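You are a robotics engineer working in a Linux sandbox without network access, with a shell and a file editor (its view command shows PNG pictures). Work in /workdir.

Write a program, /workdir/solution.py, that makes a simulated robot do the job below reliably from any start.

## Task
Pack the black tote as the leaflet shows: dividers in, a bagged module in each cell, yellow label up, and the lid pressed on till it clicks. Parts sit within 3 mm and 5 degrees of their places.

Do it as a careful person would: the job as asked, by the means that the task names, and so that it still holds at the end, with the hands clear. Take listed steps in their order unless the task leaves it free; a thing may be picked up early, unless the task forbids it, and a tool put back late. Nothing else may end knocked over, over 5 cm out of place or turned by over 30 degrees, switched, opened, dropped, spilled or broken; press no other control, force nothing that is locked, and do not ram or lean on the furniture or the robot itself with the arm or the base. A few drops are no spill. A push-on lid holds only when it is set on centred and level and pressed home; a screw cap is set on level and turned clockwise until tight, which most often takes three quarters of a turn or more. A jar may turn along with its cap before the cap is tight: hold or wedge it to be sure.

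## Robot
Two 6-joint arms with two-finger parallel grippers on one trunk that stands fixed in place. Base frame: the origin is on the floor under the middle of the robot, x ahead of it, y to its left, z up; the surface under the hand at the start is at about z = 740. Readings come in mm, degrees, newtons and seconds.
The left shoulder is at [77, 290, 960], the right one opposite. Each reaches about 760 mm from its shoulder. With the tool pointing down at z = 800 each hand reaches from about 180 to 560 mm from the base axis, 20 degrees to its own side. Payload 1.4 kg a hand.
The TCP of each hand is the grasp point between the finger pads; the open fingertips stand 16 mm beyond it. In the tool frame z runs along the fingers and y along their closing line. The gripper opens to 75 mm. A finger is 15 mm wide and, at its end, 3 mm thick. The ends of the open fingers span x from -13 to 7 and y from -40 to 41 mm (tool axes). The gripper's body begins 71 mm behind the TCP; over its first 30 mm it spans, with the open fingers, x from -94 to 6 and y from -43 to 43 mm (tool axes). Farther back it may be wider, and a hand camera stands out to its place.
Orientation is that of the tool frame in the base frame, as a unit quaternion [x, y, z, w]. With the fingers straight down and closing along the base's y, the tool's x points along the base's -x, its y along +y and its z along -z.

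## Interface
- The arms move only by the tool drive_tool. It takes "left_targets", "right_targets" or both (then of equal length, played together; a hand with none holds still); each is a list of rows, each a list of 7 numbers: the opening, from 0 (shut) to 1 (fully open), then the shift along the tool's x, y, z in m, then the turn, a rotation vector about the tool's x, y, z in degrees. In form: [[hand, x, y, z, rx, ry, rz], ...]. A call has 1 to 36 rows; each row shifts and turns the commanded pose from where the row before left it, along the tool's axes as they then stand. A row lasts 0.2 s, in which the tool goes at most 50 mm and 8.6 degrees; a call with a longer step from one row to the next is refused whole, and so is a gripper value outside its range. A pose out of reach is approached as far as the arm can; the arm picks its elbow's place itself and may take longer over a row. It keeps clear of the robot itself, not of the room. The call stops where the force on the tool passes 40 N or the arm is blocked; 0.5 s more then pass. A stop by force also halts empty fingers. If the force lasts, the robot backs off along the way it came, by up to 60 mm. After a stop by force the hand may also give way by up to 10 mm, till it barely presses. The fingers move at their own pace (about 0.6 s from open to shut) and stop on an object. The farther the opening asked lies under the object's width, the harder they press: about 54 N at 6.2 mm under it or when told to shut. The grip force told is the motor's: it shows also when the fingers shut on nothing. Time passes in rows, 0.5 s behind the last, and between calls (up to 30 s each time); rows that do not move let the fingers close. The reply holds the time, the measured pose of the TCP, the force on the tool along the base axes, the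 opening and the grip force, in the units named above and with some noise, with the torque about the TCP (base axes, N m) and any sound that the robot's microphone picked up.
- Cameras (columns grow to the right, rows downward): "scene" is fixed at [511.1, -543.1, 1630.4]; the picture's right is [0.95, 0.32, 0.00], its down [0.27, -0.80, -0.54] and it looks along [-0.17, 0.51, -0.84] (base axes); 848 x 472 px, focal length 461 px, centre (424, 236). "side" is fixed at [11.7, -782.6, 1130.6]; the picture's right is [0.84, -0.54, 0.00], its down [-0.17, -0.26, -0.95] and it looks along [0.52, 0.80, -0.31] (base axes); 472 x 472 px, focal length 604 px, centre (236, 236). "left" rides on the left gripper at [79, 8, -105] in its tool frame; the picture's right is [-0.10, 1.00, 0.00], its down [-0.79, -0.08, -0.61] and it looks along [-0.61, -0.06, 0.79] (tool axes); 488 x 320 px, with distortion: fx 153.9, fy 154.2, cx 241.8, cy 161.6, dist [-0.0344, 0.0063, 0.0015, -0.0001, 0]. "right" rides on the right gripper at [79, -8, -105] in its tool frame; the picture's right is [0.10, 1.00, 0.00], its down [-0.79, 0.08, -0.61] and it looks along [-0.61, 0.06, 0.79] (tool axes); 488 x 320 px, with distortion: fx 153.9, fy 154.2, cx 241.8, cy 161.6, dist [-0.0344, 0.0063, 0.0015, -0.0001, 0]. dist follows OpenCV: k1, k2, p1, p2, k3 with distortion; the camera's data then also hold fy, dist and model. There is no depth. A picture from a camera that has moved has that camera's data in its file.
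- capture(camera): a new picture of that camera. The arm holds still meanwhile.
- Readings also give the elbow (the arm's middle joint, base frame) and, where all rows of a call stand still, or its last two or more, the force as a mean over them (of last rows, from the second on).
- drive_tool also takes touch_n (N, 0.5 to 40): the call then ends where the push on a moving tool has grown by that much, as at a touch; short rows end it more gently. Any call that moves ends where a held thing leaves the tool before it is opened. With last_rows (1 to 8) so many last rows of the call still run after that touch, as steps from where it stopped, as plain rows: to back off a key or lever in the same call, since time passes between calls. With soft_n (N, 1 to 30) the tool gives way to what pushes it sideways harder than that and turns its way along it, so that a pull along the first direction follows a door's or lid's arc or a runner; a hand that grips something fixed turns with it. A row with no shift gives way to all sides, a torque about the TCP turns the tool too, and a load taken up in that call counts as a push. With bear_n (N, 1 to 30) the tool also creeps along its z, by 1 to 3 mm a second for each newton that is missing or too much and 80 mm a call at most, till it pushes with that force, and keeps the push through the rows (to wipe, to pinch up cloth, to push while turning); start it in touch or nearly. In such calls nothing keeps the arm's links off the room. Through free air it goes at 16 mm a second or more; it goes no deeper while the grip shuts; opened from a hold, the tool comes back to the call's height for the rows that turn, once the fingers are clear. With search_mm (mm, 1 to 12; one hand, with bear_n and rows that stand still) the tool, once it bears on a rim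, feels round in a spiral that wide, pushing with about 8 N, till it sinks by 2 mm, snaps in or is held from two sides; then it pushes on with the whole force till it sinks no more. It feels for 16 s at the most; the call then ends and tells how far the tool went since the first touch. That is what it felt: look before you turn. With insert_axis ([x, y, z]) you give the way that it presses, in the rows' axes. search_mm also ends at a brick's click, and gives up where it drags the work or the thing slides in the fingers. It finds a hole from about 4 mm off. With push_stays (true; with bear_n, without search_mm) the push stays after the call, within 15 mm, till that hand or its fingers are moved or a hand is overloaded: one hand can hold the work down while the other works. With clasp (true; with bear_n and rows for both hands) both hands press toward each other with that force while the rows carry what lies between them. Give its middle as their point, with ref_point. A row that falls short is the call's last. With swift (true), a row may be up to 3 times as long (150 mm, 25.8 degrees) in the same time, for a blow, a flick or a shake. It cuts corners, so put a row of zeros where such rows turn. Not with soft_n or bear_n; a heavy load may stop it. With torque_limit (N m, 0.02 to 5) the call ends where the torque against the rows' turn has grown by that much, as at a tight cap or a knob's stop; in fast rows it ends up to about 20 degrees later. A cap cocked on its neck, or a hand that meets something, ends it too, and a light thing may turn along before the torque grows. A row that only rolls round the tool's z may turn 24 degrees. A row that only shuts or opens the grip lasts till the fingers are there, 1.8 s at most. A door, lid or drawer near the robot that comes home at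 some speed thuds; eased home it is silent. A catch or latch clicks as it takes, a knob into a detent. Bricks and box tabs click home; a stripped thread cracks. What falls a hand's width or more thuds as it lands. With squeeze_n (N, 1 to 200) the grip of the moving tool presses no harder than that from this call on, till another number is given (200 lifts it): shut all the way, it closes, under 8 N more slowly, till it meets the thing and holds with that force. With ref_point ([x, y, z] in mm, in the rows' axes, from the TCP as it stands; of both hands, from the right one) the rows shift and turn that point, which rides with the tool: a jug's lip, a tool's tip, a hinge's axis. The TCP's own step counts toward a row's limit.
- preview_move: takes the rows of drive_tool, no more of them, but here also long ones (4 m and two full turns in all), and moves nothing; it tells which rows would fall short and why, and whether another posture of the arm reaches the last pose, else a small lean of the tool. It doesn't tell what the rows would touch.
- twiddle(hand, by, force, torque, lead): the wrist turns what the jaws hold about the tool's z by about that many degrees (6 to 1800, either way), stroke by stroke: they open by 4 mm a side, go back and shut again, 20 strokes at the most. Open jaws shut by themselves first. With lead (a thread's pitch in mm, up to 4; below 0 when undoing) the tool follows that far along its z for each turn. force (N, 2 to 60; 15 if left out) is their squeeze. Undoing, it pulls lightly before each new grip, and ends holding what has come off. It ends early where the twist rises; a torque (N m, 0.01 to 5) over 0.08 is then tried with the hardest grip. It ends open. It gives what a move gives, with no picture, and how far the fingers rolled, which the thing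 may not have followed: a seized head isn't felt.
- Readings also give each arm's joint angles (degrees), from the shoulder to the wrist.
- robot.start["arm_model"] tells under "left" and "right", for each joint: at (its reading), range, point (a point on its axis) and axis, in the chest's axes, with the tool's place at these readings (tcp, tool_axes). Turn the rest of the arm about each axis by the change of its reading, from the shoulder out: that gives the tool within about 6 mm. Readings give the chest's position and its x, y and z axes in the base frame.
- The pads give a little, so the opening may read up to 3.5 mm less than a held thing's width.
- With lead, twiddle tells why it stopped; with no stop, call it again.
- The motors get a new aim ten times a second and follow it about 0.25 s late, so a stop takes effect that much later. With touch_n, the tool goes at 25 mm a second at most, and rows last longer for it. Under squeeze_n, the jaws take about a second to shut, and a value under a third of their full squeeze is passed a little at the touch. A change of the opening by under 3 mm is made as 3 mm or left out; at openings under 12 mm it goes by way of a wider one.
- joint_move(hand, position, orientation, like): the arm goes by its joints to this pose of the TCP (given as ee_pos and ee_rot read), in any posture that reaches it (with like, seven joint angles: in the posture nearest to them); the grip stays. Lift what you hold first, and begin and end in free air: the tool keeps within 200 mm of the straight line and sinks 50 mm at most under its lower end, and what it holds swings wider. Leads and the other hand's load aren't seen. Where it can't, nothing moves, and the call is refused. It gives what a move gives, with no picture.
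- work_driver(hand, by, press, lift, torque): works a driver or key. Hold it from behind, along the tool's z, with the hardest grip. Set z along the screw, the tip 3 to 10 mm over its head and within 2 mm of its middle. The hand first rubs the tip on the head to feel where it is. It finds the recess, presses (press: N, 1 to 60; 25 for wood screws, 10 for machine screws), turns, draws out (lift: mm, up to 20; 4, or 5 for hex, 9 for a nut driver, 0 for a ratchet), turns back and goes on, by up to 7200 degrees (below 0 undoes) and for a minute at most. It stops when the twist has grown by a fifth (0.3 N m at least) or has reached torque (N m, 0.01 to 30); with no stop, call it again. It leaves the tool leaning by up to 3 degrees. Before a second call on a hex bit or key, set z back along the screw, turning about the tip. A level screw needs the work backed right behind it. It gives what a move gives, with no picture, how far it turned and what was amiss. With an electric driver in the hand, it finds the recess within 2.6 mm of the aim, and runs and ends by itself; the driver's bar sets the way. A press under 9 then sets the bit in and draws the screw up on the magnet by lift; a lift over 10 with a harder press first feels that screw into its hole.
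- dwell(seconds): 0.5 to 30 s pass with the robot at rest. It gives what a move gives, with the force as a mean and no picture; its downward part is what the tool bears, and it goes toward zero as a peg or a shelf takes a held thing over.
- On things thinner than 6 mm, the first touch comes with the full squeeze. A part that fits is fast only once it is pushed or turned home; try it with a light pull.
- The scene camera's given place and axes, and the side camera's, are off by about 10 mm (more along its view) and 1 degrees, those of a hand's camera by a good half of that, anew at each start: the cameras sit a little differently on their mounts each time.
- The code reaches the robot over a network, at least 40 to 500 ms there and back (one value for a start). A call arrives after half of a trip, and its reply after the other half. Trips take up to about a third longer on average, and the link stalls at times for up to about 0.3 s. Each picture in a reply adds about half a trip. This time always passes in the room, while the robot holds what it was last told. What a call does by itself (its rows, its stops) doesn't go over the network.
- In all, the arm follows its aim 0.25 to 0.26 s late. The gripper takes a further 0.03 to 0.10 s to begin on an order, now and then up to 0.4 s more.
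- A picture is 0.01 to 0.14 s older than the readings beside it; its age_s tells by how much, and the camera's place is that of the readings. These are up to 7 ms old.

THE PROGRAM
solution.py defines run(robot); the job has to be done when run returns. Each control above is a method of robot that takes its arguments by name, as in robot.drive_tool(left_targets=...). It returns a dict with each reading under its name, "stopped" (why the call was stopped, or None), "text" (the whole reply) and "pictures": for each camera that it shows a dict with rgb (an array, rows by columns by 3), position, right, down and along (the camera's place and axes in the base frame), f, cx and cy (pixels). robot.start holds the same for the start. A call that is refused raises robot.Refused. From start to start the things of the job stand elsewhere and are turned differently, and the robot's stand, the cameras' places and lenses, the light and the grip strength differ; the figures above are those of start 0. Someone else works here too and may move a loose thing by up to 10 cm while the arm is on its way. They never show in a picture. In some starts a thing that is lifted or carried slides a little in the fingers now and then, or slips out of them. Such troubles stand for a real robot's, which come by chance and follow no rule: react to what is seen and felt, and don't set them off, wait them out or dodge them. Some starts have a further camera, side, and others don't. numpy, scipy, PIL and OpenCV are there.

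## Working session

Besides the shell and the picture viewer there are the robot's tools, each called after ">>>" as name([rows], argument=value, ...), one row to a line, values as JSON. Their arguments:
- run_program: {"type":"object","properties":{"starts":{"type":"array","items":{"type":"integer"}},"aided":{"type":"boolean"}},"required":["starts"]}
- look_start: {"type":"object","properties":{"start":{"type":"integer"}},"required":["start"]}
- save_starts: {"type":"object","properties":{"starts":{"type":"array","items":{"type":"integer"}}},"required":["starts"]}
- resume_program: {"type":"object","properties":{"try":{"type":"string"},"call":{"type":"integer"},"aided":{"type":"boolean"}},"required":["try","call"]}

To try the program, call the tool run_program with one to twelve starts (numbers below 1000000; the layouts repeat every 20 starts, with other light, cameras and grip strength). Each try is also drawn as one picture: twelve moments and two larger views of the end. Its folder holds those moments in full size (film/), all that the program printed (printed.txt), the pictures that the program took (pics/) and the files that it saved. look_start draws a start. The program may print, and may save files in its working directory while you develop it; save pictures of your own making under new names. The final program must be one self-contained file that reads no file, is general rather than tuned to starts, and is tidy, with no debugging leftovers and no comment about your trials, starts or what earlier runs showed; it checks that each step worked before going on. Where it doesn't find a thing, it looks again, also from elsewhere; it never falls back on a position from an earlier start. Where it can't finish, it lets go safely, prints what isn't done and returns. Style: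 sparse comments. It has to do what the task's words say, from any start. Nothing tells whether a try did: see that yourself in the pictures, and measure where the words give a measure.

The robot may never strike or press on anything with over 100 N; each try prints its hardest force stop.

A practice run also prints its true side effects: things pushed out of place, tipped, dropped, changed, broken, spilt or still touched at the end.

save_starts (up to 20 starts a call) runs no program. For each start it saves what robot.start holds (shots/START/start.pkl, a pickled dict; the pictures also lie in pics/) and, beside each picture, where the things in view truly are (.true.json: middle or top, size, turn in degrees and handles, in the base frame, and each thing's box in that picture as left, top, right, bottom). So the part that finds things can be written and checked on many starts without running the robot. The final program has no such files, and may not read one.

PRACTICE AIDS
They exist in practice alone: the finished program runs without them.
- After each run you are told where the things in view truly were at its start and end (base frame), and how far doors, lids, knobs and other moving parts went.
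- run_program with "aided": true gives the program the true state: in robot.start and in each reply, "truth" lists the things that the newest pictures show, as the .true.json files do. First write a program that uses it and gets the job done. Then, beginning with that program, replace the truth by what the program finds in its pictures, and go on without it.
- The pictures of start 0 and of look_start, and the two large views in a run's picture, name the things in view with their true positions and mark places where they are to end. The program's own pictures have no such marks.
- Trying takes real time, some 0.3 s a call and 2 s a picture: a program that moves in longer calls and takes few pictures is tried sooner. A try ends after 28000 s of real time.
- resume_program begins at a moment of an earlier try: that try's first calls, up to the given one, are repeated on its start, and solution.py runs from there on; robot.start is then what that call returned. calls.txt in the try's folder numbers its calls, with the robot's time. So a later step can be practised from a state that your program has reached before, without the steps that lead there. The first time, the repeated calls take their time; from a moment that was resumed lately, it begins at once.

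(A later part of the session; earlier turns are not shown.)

```bash
cd /workdir && cat src/i_job.py
```

```text
# ---------------------------------------------------------------- the job

class Setback(Exception):
    """A step went wrong in a way that another try may mend."""


class Trouble(Exception):
    """Something that another try does not mend."""


class Packer:
    CLEAR = RIM + 18  # a part's underside over the tote

    def __init__(self, robot):
        self.scene = Scene(robot)
        self.robot = robot  # dev
        self.arms, self.watcher, self.views = self.scene.arms, None, []
        self.setbacks, self.failed = 0, []

    # moving

    def mind_grips(self):
        for part in [arm.held for arm in self.arms if arm.held and not arm.holds(arm.width)]:
            self.scene.lose(part)
            raise Setback(f'the {part.name} slipped out')

    def move(self, arm, *goals, **options):
        stop = arm.go(*goals, **options)
        self.mind_grips()
        return stop

    def travel(self, arm, goal, **options):
        """Goes to a pose by way of a height that clears all that is on the table."""
        for margin in 0.5, 5:
            over = [shift(z=max(0, self.scene.top + 20 - arm.lowest(T))) @ T for T in (arm.T, goal)]
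            if not self.move(arm, *over, goal, margin=margin, **options):
                return
        raise Setback(f'the {arm.hand} arm was stopped on its way')

    def park(self, arm):
        goal = shift(220, 400 * arm.side, 980) @ DOWN
        if arm is self.watcher:
            self.watcher = None
        if np.linalg.norm(arm.T[:3, 3] - goal[:3, 3]) > 40:
            self.travel(arm, goal)

    # looking

    def look(self, *arms, loose=None):
        """Corrects what is known by new pictures, unless a loose thing shows in them to have been moved."""
        arms[0].rest()
        self.mind_grips()
        self.views = [arm.picture() for arm in arms if arm]
        if loose and self.scene.displaced(self.views[0], loose):
            self.scene.forget(loose)
            raise Setback(f'the {loose.name} has been moved')
        return traced(self, self.scene.read(self.views))  # dev
        return self.scene.read(self.views)

    def viewpoints(self, spot, height=360):
        """Hands and poses from which a camera looks down on a spot, the best first."""
        options = []
        for arm, swing in itertools.product(self.arms, (0, 35, -35)):
            heading = np.degrees(np.arctan2(spot[1] - 300 * arm.side, spot[0] - 60)) + swing
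            for pitch in range(-8, 40, 4):
                eye = shift(*spot[:2], TABLE + height) @ turn(z=heading) @ shift(x=(30 - height) * np.tan(np.radians(pitch + 17)))
                goal = eye @ turn(y=-pitch) @ DOWN @ shift(*-arm.mount[:3, 3])
                if arm.margin(goal) > 12 and not arm.held:
                    options.append((pitch + abs(swing) - 0.05 * spot[1] * arm.side, arm, goal))
                    break
        return [option[1:] for option in sorted(options, key=cheapest)]

    def visit(self, arm, goal):
        self.park(arm.other)
        self.travel(arm, shift(z=max(0, 930 - arm.T[2, 3])) @ arm.T)
        arm.opening, self.watcher = 0.2, None
        self.travel(arm, goal)
        return self.look(arm)

    def find(self, base, spot):
        """Searches for a thing that stands on the table: about this spot first, then all over."""
        self.scene.forget(base)
        for k, start in enumerate([spot, spot, (430, 0), (430, 260), (430, -260), (260, 0), (300, 330), (300, -330)]):
            for _ in range(2):
                options = [] if start is None else self.viewpoints(start)
                if options:
                    self.visit(*options[k % 2 % len(options)])
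                    start = self.scene.search(self.views[0], base)
                if base in self.scene.known:
                    return
        raise Trouble(f'the {base.name} is not to be seen')

    def locate(self, part):
        """Searches for a part that has fallen or been moved: about where it was, then all over."""
        scene = self.scene
        for spot, height in (part.last_seen, 260), (part.last_seen, 360), ((430, 0), 360), ((430, 280), 360), ((430, -280), 360):
            views = []
            for offset in (0, -100), (-20, 0), (70, 0), (0, 100):
                for arm, goal in self.viewpoints(np.add(spot, offset), height)[:1]:
                    self.visit(arm, goal)
                    views.append(self.views[0].kept())
            if len(views) > 1 and scene.retrieve(views, part, spot, height - 120):
                break
        else:
            return
        for (parts, seat), flip in itertools.product(self.steps(), FLIPS):
            off = twist(inv(scene.tote.T @ seat @ flip) @ part.T)
            if part in parts and part is not scene.lid and np.abs(off).max() < 6 and off[2] < 3.5 and not self.taken(seat):
                scene.lodge(part, scene.tote, inv(scene.tote.T) @ part.T, part.play)

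    def survey(self):
        scene = self.scene
        if scene.known: return  # dev
        for arm in self.arms:
            views = []
            for x, y, yaw in (260, 200, 0), (230, 300, 35), (300, 230, -25), (220, 330, 10):
                arm.go(shift(x, y * arm.side, 950) @ turn(z=yaw * arm.side) @ turn(y=15) @ DOWN)
                arm.rest()
                views.append(arm.picture())
                if len(views) > 1 and arm.find_fingers(views):
                    break
            else:
                raise Trouble(f'the {arm.hand} camera does not show its fingers')
        self.find(scene.nest, (480, -20))
        x, y = scene.nest.T[:2, 3]
        for base, spot in (scene.lid, (x - 180, y - 10)), (scene.bag_holder, (x - 50, y - 280)), (scene.card_holder, (x - 30, y + 270)):
            self.find(base, spot)

    def recover(self):
        """Finds again what has been lost from sight."""
        scene = self.scene
        for thing in scene.all:
            if thing not in scene.known:
                if getattr(thing, 'last_seen', None) is not None:
                    self.locate(thing)
                elif thing.parent is None:
                    self.find(thing, thing.T[:2, 3])

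    def watch(self, arm, spot, busy, bearings=(25, 15, 35, 45)):
        """Stands a hand where its camera sees a spot from the side, clear of the other hand's poses."""
        other, options = np.vstack([apply(T, CORE) for T in busy]), []
        for distance, bearing, pitch in itertools.product(range(250, 391, 20), bearings, (15, 5, 28, -5)):
            eye = shift(*spot[:2], 960) @ turn(z=-bearing * arm.side) @ shift(x=-distance)
            goal = eye @ turn(z=45 * arm.side) @ turn(y=-pitch) @ DOWN @ shift(*-arm.mount[:3, 3])
            berth = np.linalg.norm(apply(goal, CORE)[:, None] - other, axis=2).min()
            options.append((-min(arm.margin(goal), 6) - 0.3 * min(berth, 150 + 15 * (self.setbacks % 4)), goal))
        arm.opening = 0.2
        self.travel(arm, min(options, key=cheapest)[1])
        self.watcher = arm

    # fetching

    def sight(self, arm, part):
        """Makes sure that a part is where it is thought to be and, after a mishap, that its neighbours are."""
        scene, base = self.scene, part.parent or part
        loose = base if base in scene.colours and self.setbacks % 2 == 0 else None
        found = self.look(arm, loose=loose)
        log('at part', tuple(found[part]), part.T[:3, 3])  # dev
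        if share(found[part]) < 0.4:
            if loose and share(found[base]) < 0.4:
                scene.forget(base)
            else:
                scene.lose(part)
            raise Setback(f'the {part.name} is not where it was')
        for other in scene.known if self.setbacks % 2 else ():
            if other.solids[0].colour == part.colour and other.parent is not scene.tote and found[other][1] > 50 and share(found[other]) < 0.3:
                scene.lose(other)
                raise Setback(f'a {other.name} has been knocked')

    def seize(self, arm, part, grip, goal):
        """Shuts the fingers on a part. Draws them back if they have not met it."""
        opening, edgewise = 75 * arm.opening, part.thickness < 8 < grip.width
        if arm.settle(goal @ shift(z=3 * edgewise), 1.3) < 8:
            arm.grip(0, squeeze_n=15 if edgewise else part.squeeze)
            log('gripped', arm.gap, arm.reply[arm.hand + '_finger_force'], arm.force, twist(inv(arm.T) @ part.T @ grip.pose))  # dev
            if arm.holds(grip.width):
                return True
            arm.grip(opening)
        arm.go(arm.T @ shift(z=-40), step=20)
        return False

    def pick(self, arm, part, grip, spare, meanwhile):
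        def over(back, pivot=grip.pose[2, 3]):
            return leaned(arm, shift(*back * outward) @ part.T, grip.pose, pivot)[0]

        lodged = part.parent is not None
        outward = part.T[:3, 2] if lodged else -(part.T @ grip.pose)[:3, 2]
        arm.opening = min(grip.width + spare, 75) / 75
        self.failed.append((arm, over(0)))
        self.travel(arm, over(50))
        meanwhile()
        self.sight(arm, part)
        arm.go(over(part.depth + 8), step=15)
        self.sight(arm, part)
        arm.settle(over(part.depth + 8), spare / 5)
        arm.go(over(0), step=8)
        # a leaning hand tips a standing module over its foot, so that it comes to lie flat between the fingers
        if not self.seize(arm, part, grip, over(0, 0) if part.parent is self.scene.bag_holder else over(0)):
            self.scene.lose(part)
            raise Setback(f'the fingers missed the {part.name}')
        self.failed.pop()
        self.scene.take(part, arm, grip.pose, grip.width)
        if not lodged and part.thickness < 8 and part.T[2, 2] > 0.95:  # aslant, it would jam between the holder's posts
            self.move(arm, self.aim(arm, squared(part.T)), step=10, rest=1)
        out = part.T @ shift(z=20) if lodged else shift(z=20) @ part.T
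        self.move(arm, *[self.aim(arm, place) for place in (out, shift(z=max(0, self.CLEAR - out[2, 3])) @ out)], step=20)

    def hand_over(self, giver, grip):
        part, taker = giver.held, giver.other
        self.park(taker)
        self.travel(giver, meeting(giver, giver.grip_now, grip) @ inv(part.place))
        taker.opening = grip.opening / 75
        aside = max((shift(y=y, z=-80) for y in (120, -120)), key=lambda offset: taker.margin(part.T @ grip.pose @ offset))
        for offsets, step in ([aside], 40), ([shift(z=-80), shift(z=-35)], 20), ([np.eye(4)], 8):
            stop = taker.go(*[part.T @ grip.pose @ offset for offset in offsets], step=step)
            found = self.look(giver, taker)
            log('meet', stop, tuple(found[part]), twist(inv(taker.T) @ part.T @ grip.pose))  # dev
            if stop or share(found[part]) < 0.3:
                taker.go(part.T @ grip.pose @ shift(z=-90), step=20)
                raise Setback('the hands did not meet')
        if not self.seize(taker, part, grip, part.T @ grip.pose):
            raise Setback(f'the {taker.hand} hand missed the {part.name}')
        opening = giver.grip_now.opening
        self.scene.take(part, taker, grip.pose, grip.width)
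        giver.grip(opening)
        giver.go(giver.T @ shift(z=-70), step=20)
        self.park(giver)

    def aim(self, arm, place, pivot=0):
        return leaned(arm, place, inv(arm.held.place), pivot)[0]

    def plan(self, parts, seat):
        """A route for one of these parts, and how far to open for it. Fallen ones come first; at last a finger may edge its way in."""
        at_hand = [part for part in parts if part in self.scene.known]
        fallen = [part for part in at_hand if part.parent is None]
        for some, spare, least in (fallen, 21, 2), (at_hand, 21, 2), (at_hand, 8, 1), (at_hand, 8, -6):
            route = some and Planner(self.scene, some, seat, self.watcher, self.failed, spare, least).route()
            if route:
                return route, spare
        raise Trouble(f'the {parts[0].name} is {"out of reach" if at_hand else "lost"}')

    def fetch(self, parts, seat):
        """Brings one of these parts over a seat, in view of the other hand. Gives the arm, and the seat turned to suit."""
        scene, watching = self.scene, False
        for _ in range(5):
            parts = [arm.held for arm in self.arms if arm.held] or parts
            route, spare = self.plan(parts, seat)
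            _, part, ((arm, grip), *later), k = route
            log('plan', part.name, route[0], *[(a.hand, g.pose[:3, 3], twist(g.pose @ DOWN)[3:]) for a, g in route[2]])  # dev
            goal = scene.tote.T @ seat @ FLIPS[k]
            busy = [leaned(arm, raised(goal, z), grip.pose)[0] for z in (self.CLEAR, RIB_TOP, goal[2, 3])]
            if not arm.held:
                watching = not later and (part.T - goal)[1, 3] * arm.side > 150
                if not watching or self.watcher is not arm.other:
                    self.park(arm.other)
                if self.watcher is arm:
                    self.park(arm)
                self.pick(arm, part, grip, spare, lambda: watching and self.watch(arm.other, goal[:3, 3], busy))
            elif later:
                self.hand_over(arm, later[0][1])
                watching = False
            if arm.held and not later:
                if not watching:
                    self.park(arm.other)
                self.travel(arm, self.aim(arm, raised(goal, self.CLEAR)), step=30)
                if not watching:
                    self.watch(arm.other, goal[:3, 3], busy)
                return arm, seat @ FLIPS[k]
        raise Setback(f'the {parts[0].name} does not get into a hand that can place it')

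    # placing

    def check(self, arm):
        """Makes sure that the held part and the tote are both seen."""
        scene, part = self.scene, arm.held
        for _ in range(2):
            found = self.look(arm, self.watcher)
            log('held', tuple(found[part]), tuple(found[scene.tote]), 'in tote', twist(inv(scene.tote.T) @ part.T))  # dev
            tote_seen = share(found[scene.tote]) > 0.5 or part is scene.lid
            if tote_seen and share(found[part]) > 0.4:
                return
            self.move(arm, shift(z=6) @ arm.T)
        if not tote_seen:
            scene.forget(scene.nest)
        raise Setback(f'the {part.name} and the tote are not seen together')

    def steer(self, arm, seat, z):
        """The tool's pose with the held part above its seat. A leaning module points at it, as far as its cell lets it."""
        sunk = max(0, CARD_TOP - z)
        pointing = np.maximum(sunk - 3.6 / np.sin(np.radians(np.abs(LEANS) + 0.01)), -min(sunk, 10))
        return self.aim(arm, raised(self.scene.tote.T @ seat, z), pointing if arm.held in self.scene.modules else sunk / 2)

    def miss(self, arm, seat, z):
        part = arm.held
        miss = twist(inv(part.T) @ self.steer(arm, seat, z) @ part.place)
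        log('  cen', miss)  # dev
        return np.linalg.norm(miss * [1, 1, 0.5, 0.3, 0.3, part.length / 115])

    def line_up(self, arm, seat, within, heights):
        """Brings the held part straight above its seat, between two heights, till a look bears that out."""
        def height():
            return np.clip(arm.held.T[2, 3], *heights)

        for looks in range(5):
            for _ in range(5):
                if self.miss(arm, seat, height()) < within:
                    break
                self.move(arm, self.steer(arm, seat, height() - arm.behind), rest=2, gain=(0.6, 0.6, 0))
            self.check(arm)
            if self.miss(arm, seat, height()) < within + 0.15 * (1 + looks):
                break

    def lower(self, arm, seat, z, stride=6):
        """Lowers the held part step by step, steering it. Tells whether it got there."""
        part = arm.held
        for _ in range(50):
            if part.T[2, 3] < z + 1.5:
                return True
            aim = part.T[2, 3] - arm.behind - np.clip(part.T[2, 3] - z, 2, stride)
            stop = self.move(arm, self.steer(arm, seat, aim), step=stride / 2 + 1, gain=(0.35, 0.35, 0))
            log('  low', twist(inv(self.scene.tote.T @ seat) @ part.T), arm.force, arm.behind)  # dev
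            if stop or arm.behind > 16:
                break
        self.move(arm, arm.T, gain=(0, 0, 0))
        return False

    def insert(self, parts, seat):
        scene = self.scene
        if abs(seat[1, 3]) > 40:  # an outer cell has a rib in its inner corner
            seat = shift(x=0.6 * np.sign(seat[0, 3])) @ seat
        arm, seat = self.fetch(parts, seat)
        part = arm.held
        gap, spare = (24, 7.5) if part in scene.modules else (11, 3)
        self.check(arm)
        self.lower(arm, seat, RIM + 4, 8)
        self.line_up(arm, seat, 0.8 if part.thickness < 8 else 1.5, (RIM, RIM + 12))
        if not self.lower(arm, seat, CARD_TOP - 12):
            self.move(arm, self.aim(arm, raised(part.T, RIM + 8)), step=20)
            raise Setback(f'the {part.name} does not go in')
        self.check(arm)
        end = spare + next(z for z in np.arange(FLOOR - 2, RIM + 60) if room(scene, self.steer(arm, seat, z), gap + 3) > 0.5)
        if not self.lower(arm, seat, end):
            end = part.T[2, 3] + 3
        if part in scene.modules:
            self.line_up(arm, seat, 0.65, (end - 1, end + 1.5))
        log('release', end, twist(inv(scene.tote.T @ seat) @ part.T), arm.force, room(scene, arm.T, gap))  # dev
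        arm.grip(gap)
        log('opened', arm.gap, twist(inv(scene.tote.T @ seat) @ part.T))  # dev
        if arm.gap < gap - 1.2:
            arm.grip(gap - 3.1)
        grasp, held = inv(part.place), part.T
        scene.lodge(part, scene.tote, seat, part.play)
        arm.go(leaned(arm, shift(z=25) @ held, grasp, part.height)[0], step=12)
        arm.opening = 0.6 if room(scene, arm.T, 45) > 3 else arm.opening
        arm.go(leaned(arm, raised(held, max(RIM - 15, held[2, 3] + 28)), grasp, part.height)[0], step=20)
        self.look(arm, self.watcher)
        found = scene.landed(self.views, part)
        trace(self, found, True)  # dev
        off = twist(inv(seat) @ part.place)
        log('PLACED', part.name, tuple(found[part]), off)  # dev
        if share(found[part]) < 0.25 or off[2] > 3.5:
            scene.lose(part)
            raise Setback(f'the {part.name} is not seen in its seat')

    def close(self, seat):
        scene, lid = self.scene, self.scene.lid
        arm, seat = self.fetch([lid], seat)
        arm.clicked = False
        for _ in range(3):
            self.check(arm)
            self.lower(arm, seat, RIM + 5, 6)
            for bearings in (80, 70, 90), (25, 15, 35, 45):
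                self.watch(arm.other, lid.centre, [arm.T], bearings)
                self.line_up(arm, seat, 0.6, (RIM + 3, RIM + 10))
            self.lower(arm, seat, RIM - 12, 4)
            self.check(arm)
            if lid.T[2, 3] < RIM - 3:
                break
            self.move(arm, self.aim(arm, raised(lid.T, RIM + 10)), step=10)
        else:
            raise Setback('the lid does not go over the rim')
        rest = arm.T
        for depth in range(12, 160, 6):
            stop = arm.go(shift(z=-depth) @ rest, step=6, gain=(0, 0, 0))
            log('press', stop, twist(inv(scene.tote.T @ seat) @ lid.T), arm.force)  # dev
            if stop or arm.force[2] > 37 or arm.clicked:
                break
        arm.go(shift(z=-3) @ rest, step=10)
        if not arm.clicked:
            raise Setback('the lid did not click')
        arm.grip(30)
        scene.lodge(lid, scene.tote, seat, lid.play)
        arm.go(shift(z=45) @ rest, step=20)
        found = self.look(arm, self.watcher)
        log('LID', arm.clicked, tuple(found[lid]), twist(inv(seat) @ lid.place))  # dev
        if share(found[lid]) < 0.3:
            scene.lose(lid)
            raise Trouble('the lid clicked, but is not seen on the tote')

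    # the whole

    def taken(self, seat, mm=10, degrees=25):
        offs = [twist(inv(seat @ flip @ part.middle) @ part.place @ part.middle) for part in self.scene.contents(self.scene.tote) for flip in FLIPS]
        return any(np.linalg.norm(off[:3]) <= mm and np.linalg.norm(off[3:]) <= degrees for off in offs)

    def steps(self):
        scene, floor = self.scene, shift(z=FLOOR - TABLE)
        yield [scene.short], floor @ turn(z=90)
        for y in -31, 0, 31:
            yield scene.longs, floor @ shift(y=y)
        for side, y in itertools.product((1, -1), (-46.5, -15.5, 15.5, 46.5)):
            yield scene.modules, floor @ shift(side * 44.5, y)
        yield [scene.lid], shift(z=62)

    def pack(self):
        scene = self.scene
        self.survey()
        for parts, seat in self.steps():
            self.setbacks, self.failed = 0, []
            while not self.taken(seat):
                try:
                    self.recover()
                    if parts[0] is scene.lid:
                        self.close(seat)
                    elif not self.taken(seat):
                        self.insert([part for part in parts if part.parent is not scene.tote], seat)
                    snapshot(self)  # dev
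                except Setback as setback:
                    log('SETBACK', setback)  # dev
                    self.setbacks += 1
                    if self.setbacks == 12:
                        raise Trouble(setback) from None
                    print(f'{setback}; trying again')

    def let_go(self, arm):
        """Sets what a hand holds down on the freest patch of the table."""
        others = np.array([thing.T[:2, 3] for thing in self.scene.known if thing is not arm.held])
        spots = corners(range(-200, 41, 40), range(-440, 441, 40), (0,)) + self.scene.nest.T[:3, 3] * [1, 1, 0]
        low = shift(*-arm.held.centre[:2], TABLE + 3 - arm.lowest(arm.T)) @ arm.T

        def freedom(spot):
            return min(np.linalg.norm(others - spot[:2], axis=1).min(), 220) + 10 * min(arm.margin(shift(*spot) @ low), 3)

        self.park(arm.other)
        self.travel(arm, shift(*max(spots, key=freedom)) @ low, step=20)
        arm.grip(min(arm.width + 25, 75))
        self.scene.lose(arm.held)
        arm.go(arm.T @ shift(z=-40), step=20)

    def leave(self):
        """Empties the hands and takes them clear of the tote."""
        for arm in sorted(self.arms, key=lambda arm: not arm.held):
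            with contextlib.suppress(Setback):
                if arm.held:
                    self.let_go(arm)
            with contextlib.suppress(Setback):
                self.park(arm)

    def report(self):
        missing = collections.Counter(parts[0].name for parts, seat in self.steps() if not self.taken(seat))
        astray = collections.Counter(parts[0].name for parts, seat in self.steps() if not self.taken(seat, 3, 5)) - missing
        for fault, names in ('Not in place', missing), ('Packed, but measured to be over 3 mm or 5 degrees off', astray):
            if names:
                print(f'{fault}:', ', '.join(f'{count} x {name}' for name, count in names.items()))
        if not missing and not astray:
            print('The tote is packed and its lid has clicked.')


def run(robot):
    packer = Packer(robot)
    try:
        packer.pack()
    except Exception as trouble:
        print(f'Cannot go on: {trouble}')
    packer.report()
    packer.leave()
```

```bash
cd /workdir && cat src/a_head.py src/c_things.py src/f_arm.py && cat dev/routes.py && cat tmp/routes_old.txt
```

```text
"""Packs the transit tote: short divider, three long dividers, eight bagged modules, lid."""
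import collections
import contextlib
import functools
import itertools
import re

import cv2
import numpy as np
from scipy.spatial import ConvexHull
from scipy.spatial.transform import Rotation

TABLE = 740.0
SIDE = {'left': 1, 'right': -1}


# ---------------------------------------------------------------- poses (4 x 4, mm and degrees)

def pose(p=(0, 0, 0), rot=(0, 0, 0)):
    T = np.eye(4)
    T[:3, :3] = rot if np.ndim(rot) == 2 else Rotation.from_rotvec(rot, degrees=True).as_matrix()
    T[:3, 3] = p
    return T


def shift(x=0.0, y=0.0, z=0.0):
    return pose((x, y, z))


def turn(x=0.0, y=0.0, z=0.0):
    return pose(rot=(x, y, z))


def inv(T):
    return pose(-T[:3, :3].T @ T[:3, 3], T[:3, :3].T)


def apply(T, points):
    return np.asarray(points, float) @ T[:3, :3].T + T[:3, 3]


def twist(T):
    """Shift and rotation vector of a pose, as six numbers."""
    return np.r_[T[:3, 3], Rotation.from_matrix(T[:3, :3]).as_rotvec(degrees=True)]


def lever(T):
    """Turns a small twist of a frame into that of one fixed at T in it."""
    back, arm = T[:3, :3].T, np.radians(np.cross(np.eye(3), T[:3, 3]).T)
    return np.block([[back, back @ arm], [0 * back, back]])


def unit(v):
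    return v / np.maximum(np.linalg.norm(v, axis=-1, keepdims=True), 1e-9)


def raised(T, z):
    return shift(z=z - T[2, 3]) @ T


def squared(T):
    """The pose turned about its origin till its steepest axis is upright."""
    axis = np.abs(T[2, :3]).argmax()
    normal = T[:3, axis] * np.sign(T[2, axis])
    return pose(T[:3, 3], turn(*np.degrees(np.cross(normal, (0, 0, 1))))[:3, :3] @ T[:3, :3])


def cheapest(option):
    return option[0]


DOWN = turn(y=180)



def camera_pose(picture):
    axes = np.array([picture['right'], picture['down'], picture['along']]).T
    return pose(picture['position'], Rotation.from_matrix(axes).as_matrix())


def clearance(points, things):
    gaps = [100]
    for thing in things:
        local = apply(inv(thing.T), points)
        gaps += [solid.distance(local).min() for solid in thing.solids if solid.opaque]
    return min(gaps)


def moved(solids, T):
    return [Solid(apply(T, s.points), s.colour, s.outline, s.opaque) for s in solids]


def card(length):
    points = np.vstack([corners(length / 2, 1.5, (22, 52)), corners(length / 2 - 3.5, 1.5, (0,))])
    return [Solid(points, 'card'), box(length / 2, 1.5, (51.99, 52.05), 'card top')]


def bagged_module(radius=4.3):
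    cut = 0.29 * radius
    insets = [*itertools.permutations((0, radius, radius)), *itertools.permutations((cut, cut, radius))]
    points = np.vstack([corners(39 - a, 10.5 - b, (c, 58 - c)) for a, b, c in set(insets)])
    labels = [box(21.9, 5.35, (57.99, 58.05), 'label')] + [box(22, (10.49 * s, 10.55 * s), (38.8, 51.4), 'label') for s in (1, -1)]
    return [Solid(points, 'bag')] + labels


@functools.lru_cache(64)
def finger_pair(gap):
    # z, thickness, back edge's x, inner face's y
    sections = [(16, 2.6, -3.2, 0), (4.6, 5.3, -13, -0.2), (-8.8, 7.4, -25.4, 0.5), (-42.8, 21.3, -57.5, 3), (-52, 24, -94, 3), (-68, 27, -94, 3)]
    solids = []
    for side in (1, -1):
        rings = [corners((back, 6.7), side * (gap / 2 + np.array([inner, thick])), (z,)) for z, thick, back, inner in sections]
        solids += [Solid(np.vstack(pair), 'finger', outline=k < 3) for k, pair in enumerate(zip(rings, rings[1:]))]
    return solids


# Origins lie in the middle of the underside, with x along the length.
FLOOR, CARD_TOP, RIB_TOP, RIM = TABLE + np.array([7, 59, 62, 71])
TOTE = ([rounded_box(92.3, 63.3, (18, 70.6), 3.8, 'black', opaque=False), box(42.4, (63.49, 63.55), (33, 49), 'label')]
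        + [box((89.5 * s, 92.2 * s), 60.5, (3, 70.5), 'black', outline=False) for s in (1, -1)]
        + [box(89.5, (60.5 * s, 63.2 * s), (3, 70.5), 'black', outline=False) for s in (1, -1)]
        + [box(89.5, 60.5, (3, 6.5), 'black', outline=False)])
NEST = [box(108.2, 79, (0, 3), 'grey')]
LID = [box(96, 67, (0, 12), 'blue'), box(30, 6, (12, 37), 'blue', outline=False)]
CARD_HOLDER = [box(70, 74, (0, 6), 'grey')] + [box((36 * s, 50 * s), 62, (6, 22), 'grey', outline=False) for s in (1, -1)]
BAG_HOLDER = [box(101, 101, (0, 5), 'black')] + [box(95, (y - 14, y + 14), (5, 15), 'black', outline=False) for y in (-81, -27, 27, 81)]
MODULE = bagged_module()
PALM = [box((-94, 9), 52, (-105, -62), 'finger'), box((-80, -8), 36, (-200, -100), 'finger')]
CAMERA = [box((62, 98), 26, (-125, -88), 'finger')]
SURROUNDINGS = [box(900, 900, (-100, 0), ''), box(500, (-700, -510), (0, 900), ''),
                Solid(np.vstack([corners((110, 400), 330, (0,)), corners((205, 400), 330, (265,))]), '')]


# ---------------------------------------------------------------- arms

class Offsets:
    """What the joints truly have beyond their readings."""

    def __init__(self):
        self.place = np.zeros(6)

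    def nudge(self, step):
        self.place = self.place + step


class Arm:
    """Moves a tool to true poses, by way of what has been learnt of its readings' errors."""

    SAG = np.array([1.6, 1.6, 1.6, 0.4, 0.4, 0.4])
    PLAY = np.array([0.4, 0.4, 0.3, 0.08, 0.08, 0.08])

    def __init__(self, robot, hand, belief):
        self.robot, self.hand, self.side, self.belief = robot, hand, SIDE[hand], belief
        self.offsets, self.sag, self.camera = Offsets(), Thing(), Thing(parent=self)
        self.fingers = Thing('fingers', parent=self)
        self.nominal = shift(60, 300 * self.side, 960)
        self.shoulder, self.slack = Thing(place=self.nominal), np.zeros(6)
        self.opening, self.held, self.width, self.other, self.clicked = 1.0, None, 0, None, False
        belief.add(self.shoulder, [7, 5, 6, 0.5, 1.4, 0.5])
        belief.add(self.offsets, [1.0, 1.5, 1.0, 2.3, 1.6, 2.6])
        belief.add(self.sag, self.SAG)
        belief.add(self.camera, [4, 4, 6, 0.5, 0.5, 0.5])
        self.q = self.angles(robot.start)
        self.note(robot.start)
        self.aimed = self.read
        self.mount = self.camera.place = inv(self.read) @ camera_pose(robot.start['pictures'][hand])
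        self.gains = white_balance(robot.start['pictures'][hand])

    def angles(self, reply):
        return np.delete(reply[self.hand + '_joint angles'], 2)

    def note(self, reply):
        self.reply = reply  # dev
        self.read = pose(reply[self.hand + '_ee_pos'], Rotation.from_quat(reply[self.hand + '_ee_rot']).as_matrix())
        self.gap = reply[self.hand + '_finger_gap']
        self.force = np.array(reply[self.hand + '_force'])
        travel = np.linalg.norm(self.angles(reply) - self.q)
        self.slack[0] = np.clip(self.slack[0] - (self.angles(reply) - self.q)[0], -0.11, 0.11)
        self.q = self.angles(reply)
        if travel > 0.15:
            kept = np.exp(-travel / 120)
            self.sag.place = pose(*(kept * twist(self.sag.place)).reshape(2, 3))
            self.belief.fade(self.sag, kept, np.hypot(self.SAG * np.sqrt(1 - kept ** 2), self.PLAY))
        self.bare, self.solved = inv(forward(self.side, self.q)[0]), None
        self.fingers.solids = finger_pair(self.gap)

    @property
    def T(self):
        if self.solved is not self.offsets.place:
            self.solved = self.offsets.place
            self.chain, self.jacobian = forward(self.side, self.q + self.solved + self.slack)
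        return self.shoulder.place @ inv(self.nominal) @ self.read @ self.bare @ self.chain @ self.sag.place

    def joints_for(self, T):
        T = self.nominal @ inv(self.shoulder.place) @ T @ inv(self.sag.place)
        return inverse(self.side, T) - self.offsets.place - self.slack

    def margin(self, T):
        return leeway_of(self.joints_for(T))

    def lowest(self, T):
        """The height of the lowest corner of the hand and of what it holds."""
        points = [solid.points for solid in self.fingers.solids + CAMERA + PALM]
        if self.held:
            points.append(apply(self.held.place, self.held.solids[0].points))
        return apply(T, np.vstack(points))[:, 2].min()

    def reading_for(self, T):
        return self.read @ self.bare @ forward(self.side, self.joints_for(T))[0]

    def drive(self, poses, gain=(0.4, 0.4, 0.2), **options):
        """Plays these readings as rows. Tells why the arm stopped early, if it did.

        Friction leaves the arm a little off its aim; the gain is the share of that which the next move makes up for.
        """
        steps = [twist(inv(a) @ b) for a, b in zip([self.aimed, *poses], poses)]
        rows = [[float(v) for v in (self.opening, *step[:3] / 1000, *step[3:])] for step in steps]
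        elbow = self.q[2]
        for first in range(0, len(rows), 36):
            reply = self.robot.drive_tool(**{self.hand + '_targets': rows[first:first + 36]}, **options)
            self.note(reply)
            self.clicked |= bool(re.search('heard:.*(snap|click)', reply['text']))
            stop = reply['stopped'] or 'out of reach' in reply['text']
            if stop:
                break
        # to and from a stretched arm, the hand takes longer to get where it is read
        if min(elbow, self.q[2]) < 50 and abs(elbow - self.q[2]) > 5:
            self.rest(1)
        end = self.read if stop else poses[-1]
        self.aimed = shift(*gain * (self.read - end)[:3, 3]) @ end @ turn(*gain[0] * twist(inv(end) @ self.read)[3:])
        return stop

    @property
    def behind(self):
        """How far the hand is kept above its aim."""
        return self.read[2, 3] - self.aimed[2, 3]

    def drawn_in(self, reading, margin):
        """A reading, moved toward the shoulder to keep the joints from their limits; where that is no help, the wrist gives."""
        heading = np.radians(-self.side * inverse(self.side, reading)[0])
        options = np.repeat(reading[None], 200, 0)
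        options[:, :2, 3] -= np.arange(200)[:, None] * [np.cos(heading), np.sin(heading)]
        q = inverse(self.side, options)
        best = q[np.argmax(np.minimum(leeway_of(q), margin) - 0.05 * np.arange(200))]
        return forward(self.side, np.clip(best, LOW + margin, HIGH - margin))[0]

    def path(self, goals, step, least):
        """Straight lines for the grasp point, as far as the joints allow; nothing dips while the wrist turns."""
        poses = [self.aimed]
        for goal in goals:
            start, end = poses[-1], self.drawn_in(self.reading_for(goal), least)
            q0, q1 = inverse(self.side, start), inverse(self.side, end)
            a, b = forward(self.side, q0)[0], forward(self.side, q1)[0]
            floor, margin = min(self.lowest(start), self.lowest(end)), np.clip(min(leeway_of(q0), leeway_of(q1)) - 1, least, 9)
            count = 1
            for _ in range(12):
                line = []
                for s in np.arange(1, count + 1) / count:
                    slip = (1 - s) * twist(inv(a) @ start)[3:] + s * twist(inv(b) @ end)[3:]
                    T = forward(self.side, q0 + s * (q1 - q0))[0] @ turn(*slip)
                    T[:3, 3] = (1 - s) * start[:3, 3] + s * end[:3, 3]
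                    line.append(self.drawn_in(shift(z=max(0, floor - self.lowest(T))) @ T, margin))
                moves = np.array([twist(inv(u) @ v) for u, v in zip([start, *line], line)])
                excess = (np.linalg.norm(moves.reshape(-1, 2, 3), axis=2) / [step, min(8, step / 3)]).max()
                if excess <= 1:
                    break
                count = min(int(count * excess) + 1, 150)
            poses += line
        return poses[1:]

    def go(self, *goals, step=40, rest=0, margin=0.5, **options):
        poses = self.path(goals, step, margin)
        return self.drive(poses + poses[-1:] * max(rest, len(poses) > 4), **options)

    def settle(self, goal, within):
        """Takes out what friction has left of the way to a pose, without leaning on anything. Gives the distance left."""
        pushed = 0
        for _ in range(5):
            miss = twist(inv(self.T) @ goal)
            pushed += max(0, miss[2])
            if np.linalg.norm(miss * [1, 1, 0.6, 1.5, 1.5, 1.5]) < within or pushed > 25 or self.go(goal, step=20, gain=(0.6, 0.6, 0.6)):
                break
        return np.linalg.norm((self.T - goal)[:3, 3])

    def grip(self, gap, **options):
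        self.opening = gap / 75
        self.drive([self.aimed] * 2, gain=(0, 0, 0), **options)

    @property
    def grip_now(self):
        return Grip(inv(self.held.place), self.width)

    def holds(self, width):
        return abs(self.gap - width + 0.8) < 1.7 + 0.03 * width

    def picture(self):
        return self.masked(View(self.robot.capture(camera=self.hand)['pictures'][self.hand], self.camera))

    def rest(self, seconds=0.5):
        """Lets both arms come to rest, and takes their readings."""
        reply = self.robot.dwell(seconds=seconds)
        self.note(reply)
        self.other.note(reply)

    def masked(self, view):
        view.hidden = {key: np.zeros(view.rgb.shape[:2], np.float32) for key in (False, True)}
        view.hide(PALM, self.T, 3, in_hand=True)
        view.hide(self.fingers.solids, self.T, 2)
        view.hide(self.other.fingers.solids + PALM + CAMERA, self.other.T, 3, in_hand=True)
        if self.held:
            view.hide(self.held.solids, self.held.T, 4)
        return view

    def find_fingers(self, views):
        """Learns from the fingers' outline, before any backgrounds, how the camera sits on the hand."""
        self.camera.place = self.mount
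        across, axes = np.arange(-12, 12.1, 2), self.camera.T[:3, :3]
        shifts = corners(across, across, np.arange(-27, 27.1, 3)) @ axes.T
        best = best_shift([self.masked(view) for view in views], self.fingers, [self.fingers], shifts, 1.5)[1]
        self.camera.place = self.mount @ shift(*-best @ axes)
        self.belief.add(self.camera, [2, 2, 4, 0.5, 0.5, 0.5])
        found = self.belief.fit([(self.masked(view), self.fingers) for view in views], [self.fingers])
        log('fingers', tuple(found[self.fingers]), twist(inv(self.mount) @ self.camera.place))  # dev
        return share(found[self.fingers]) > 0.55
import os; os.environ['OMP_NUM_THREADS'] = os.environ['OPENBLAS_NUM_THREADS'] = '1'
import sys,time; sys.path.insert(0,'/workdir/dev')
from needs import *
def name(a,g):
    z=g.pose[:3,2]; p=np.degrees(np.arctan2(z[0]*np.sign(-g.pose[0,0]*z[2]+1e-9),-z[2]))
    return '%s%+.0f/%.0f'%(a.hand[0],g.pose[0,3],p)
for s in map(int,sys.argv[1:]):
    job=scene(s); sc=job.scene; out=[]; t0=time.time()
    for parts,seat in job.steps():
        parts=[p for p in parts if p.parent is not sc.tote]
        if parts[0] not in sc.modules: sc.lodge(parts[0],sc.tote,seat,parts[0].play); continue
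        r=Planner(sc,parts,seat,None,[],21,2).route()
        if r is None: out.append('NONE'); part=parts[0]; k=0
        else:
            c,part,holds,k=r; a,g=holds[-1]; T,lean=leaned(a,raised(sc.tote.T@seat@FLIPS[k],770),g.pose)
            pl=leaned(holds[0][0],part.T,holds[0][1].pose,29)[1]
            out.append('%.0f:'%c+'>'.join(name(*h) for h in holds)+'(e%.0f%s%s)'%(a.joints_for(T)[2],' L%.1f'%lean if lean else '',' P%.1f'%pl if pl else ''))
        sc.lodge(part,sc.tote,seat@FLIPS[k],part.play)
    print(s,'%.0fs'%(time.time()-t0),*out,flush=True)
0 7s 2:l+0/-43(e63) 1:r+0/-35(e59) 0:r+0/-20(e52) 0:r+0/-20(e66) 1:r+0/10(e56) 0:r+0/-10(e50) 0:r+0/-0(e54) 0:r+0/-0(e68)
1 8s 0:r+0/-10(e63) 0:r+0/-0(e66) 0:r+0/-0(e77) 1:r+0/10(e77) 0:r+0/-10(e79) 1:r+0/-10(e90) 1:r+0/-10(e100) 1:r+0/-10(e108)
2 9s 1:l+0/-28(e56) 2:l+0/-35(e76) 1:r+0/-35(e60) 1:r+0/-28(e62) 1:r+0/-35(e52) 1:r+0/-28(e60) 0:r+0/-20(e64) 0:r+0/-10(e65)
3 8s 0:r+0/-20(e62) 0:r+0/-10(e63) 0:r+0/-10(e75) 0:r+0/-10(e84) 0:r+0/-10(e72) 0:r+0/-10(e83) 0:r+0/-0(e86) 1:r+0/-0(e108)
4 9s 2:l-13/-35(e57) 1:r+0/-35(e59) 0:r+0/-20(e52) 0:r+0/-20(e66) 1:r+0/-28(e54) 0:r+0/-20(e62) 0:r+0/-10(e66) 0:r+0/-10(e78)
5 9s 1:r+0/10(e58) 0:r+0/-10(e54) 0:r+0/-10(e68) 0:r+0/-0(e71) 0:r+0/-10(e57) 0:r+0/-10(e72) 0:r+0/-10(e84) 1:r+0/-10(e94)
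6 13s 11:l+13/-66(e58 P4.5) 4:r+25/-50(e45) 2:r+13/-43(e51) 4:r+0/-35(e50) 7:r-13/40(e43) 5:r-13/20(e47) 6:r+0/-35(e59 P3.8) 9:r+0/-20(e55 P5.5)
7 8s 1:r+0/-28(e59) 0:r+0/-20(e61) 0:r+0/-10(e59) 0:r+0/-10(e70) 0:r+0/-10(e60) 0:r+0/-10(e73) 0:r+0/-10(e84) 1:r+0/-0(e84)
8 9s 4:l+0/-58(e51) 4:r+25/-50(e45) 2:r+13/-43(e51) 1:r+0/-35(e50) 6:l-25/-58(e47) 3:r+13/20(e47) 4:r+0/-28(e49 P2.2) 6:r+0/-28(e65 P1.8)
9 10s 12:r+25/-58(e33) 4:r+25/-50(e45) 2:r+13/-43(e51) 1:r+0/-35(e50) 5:r-13/-58(e46) 2:r+13/-43(e53) 2:r+13/10(e55) 2:r+0/-20(e55)
10 7s 2:l+0/-35(e62) 2:r+0/-43(e57) 1:r+0/-35(e60) 1:r+0/-28(e62) 1:r+0/-35(e52) 1:r+0/-28(e60) 0:r+0/-20(e64) 0:r+0/-10(e65)
11 9s 1:r+0/-28(e59) 0:r+0/-20(e61) 0:r+0/-10(e59) 0:r+0/-10(e70) 0:r+0/-10(e60) 0:r+0/-10(e73) 0:r+0/-10(e84) 0:r+0/-10(e93)
12 7s 1:l+0/-28(e84) 1:r+0/-35(e51) 1:r+0/-28(e51) 1:r+0/-28(e64) 1:r+0/-28(e55) 0:r+0/-20(e58) 0:r+0/-10(e55) 1:r-13/-10(e62)
13 8s 1:l+0/-28(e56) 2:l+0/-35(e76) 1:r+0/-35(e60) 1:r+0/-28(e62) 1:r+0/-35(e52) 1:r+0/-28(e60) 0:r+0/-20(e64) 0:r+0/-10(e65)
14 10s 4:r+0/30(e40) 1:r+0/-35(e52) 0:r+0/-20(e55) 0:r+0/-10(e60) 4:r+0/30(e43) 0:r+0/-20(e52) 0:r+0/-10(e63) 0:r+0/-10(e76)
15 9s 2:l+0/-35(e54) 1:r+0/-35(e59) 0:r+0/-20(e52) 0:r+0/-20(e66) 1:r+0/-28(e54) 0:r+0/-20(e62) 0:r+0/-10(e66) 0:r+0/-10(e78)
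16 8s 1:l+0/-20(e80) 1:l+0/-20(e91) 1:r+0/-28(e51) 1:r+0/-28(e64) 1:r+0/-28(e55) 0:r+0/-20(e58) 0:r+0/-10(e55) 0:r+0/-10(e67)
17 34s 41:r-25/-35>l+25/-74(e33 L2.8) 15:r-25/-58(e33) 5:r+0/-50(e48) 4:r+0/-35(e50) 42:r+0/-58(e34 L7.2) 14:r+25/-58(e34) 13:r+0/-43(e50 P7.8) 13:r+0/-58(e74 P6.8)
18 9s 2:l+0/-35(e54) 1:r+0/-35(e59) 0:r+0/-20(e52) 0:r+0/-20(e66) 1:r+0/-28(e54) 0:r+0/-20(e62) 0:r+0/-10(e66) 0:r+0/-10(e78)
19 8s 1:l+0/-20(e57) 2:l+0/-35(e81) 2:r+0/-43(e57) 1:r+0/-35(e57) 2:r+13/-43(e54) 1:r+0/-35(e56) 1:r+0/-28(e61) 1:r+13/-10(e51)
```

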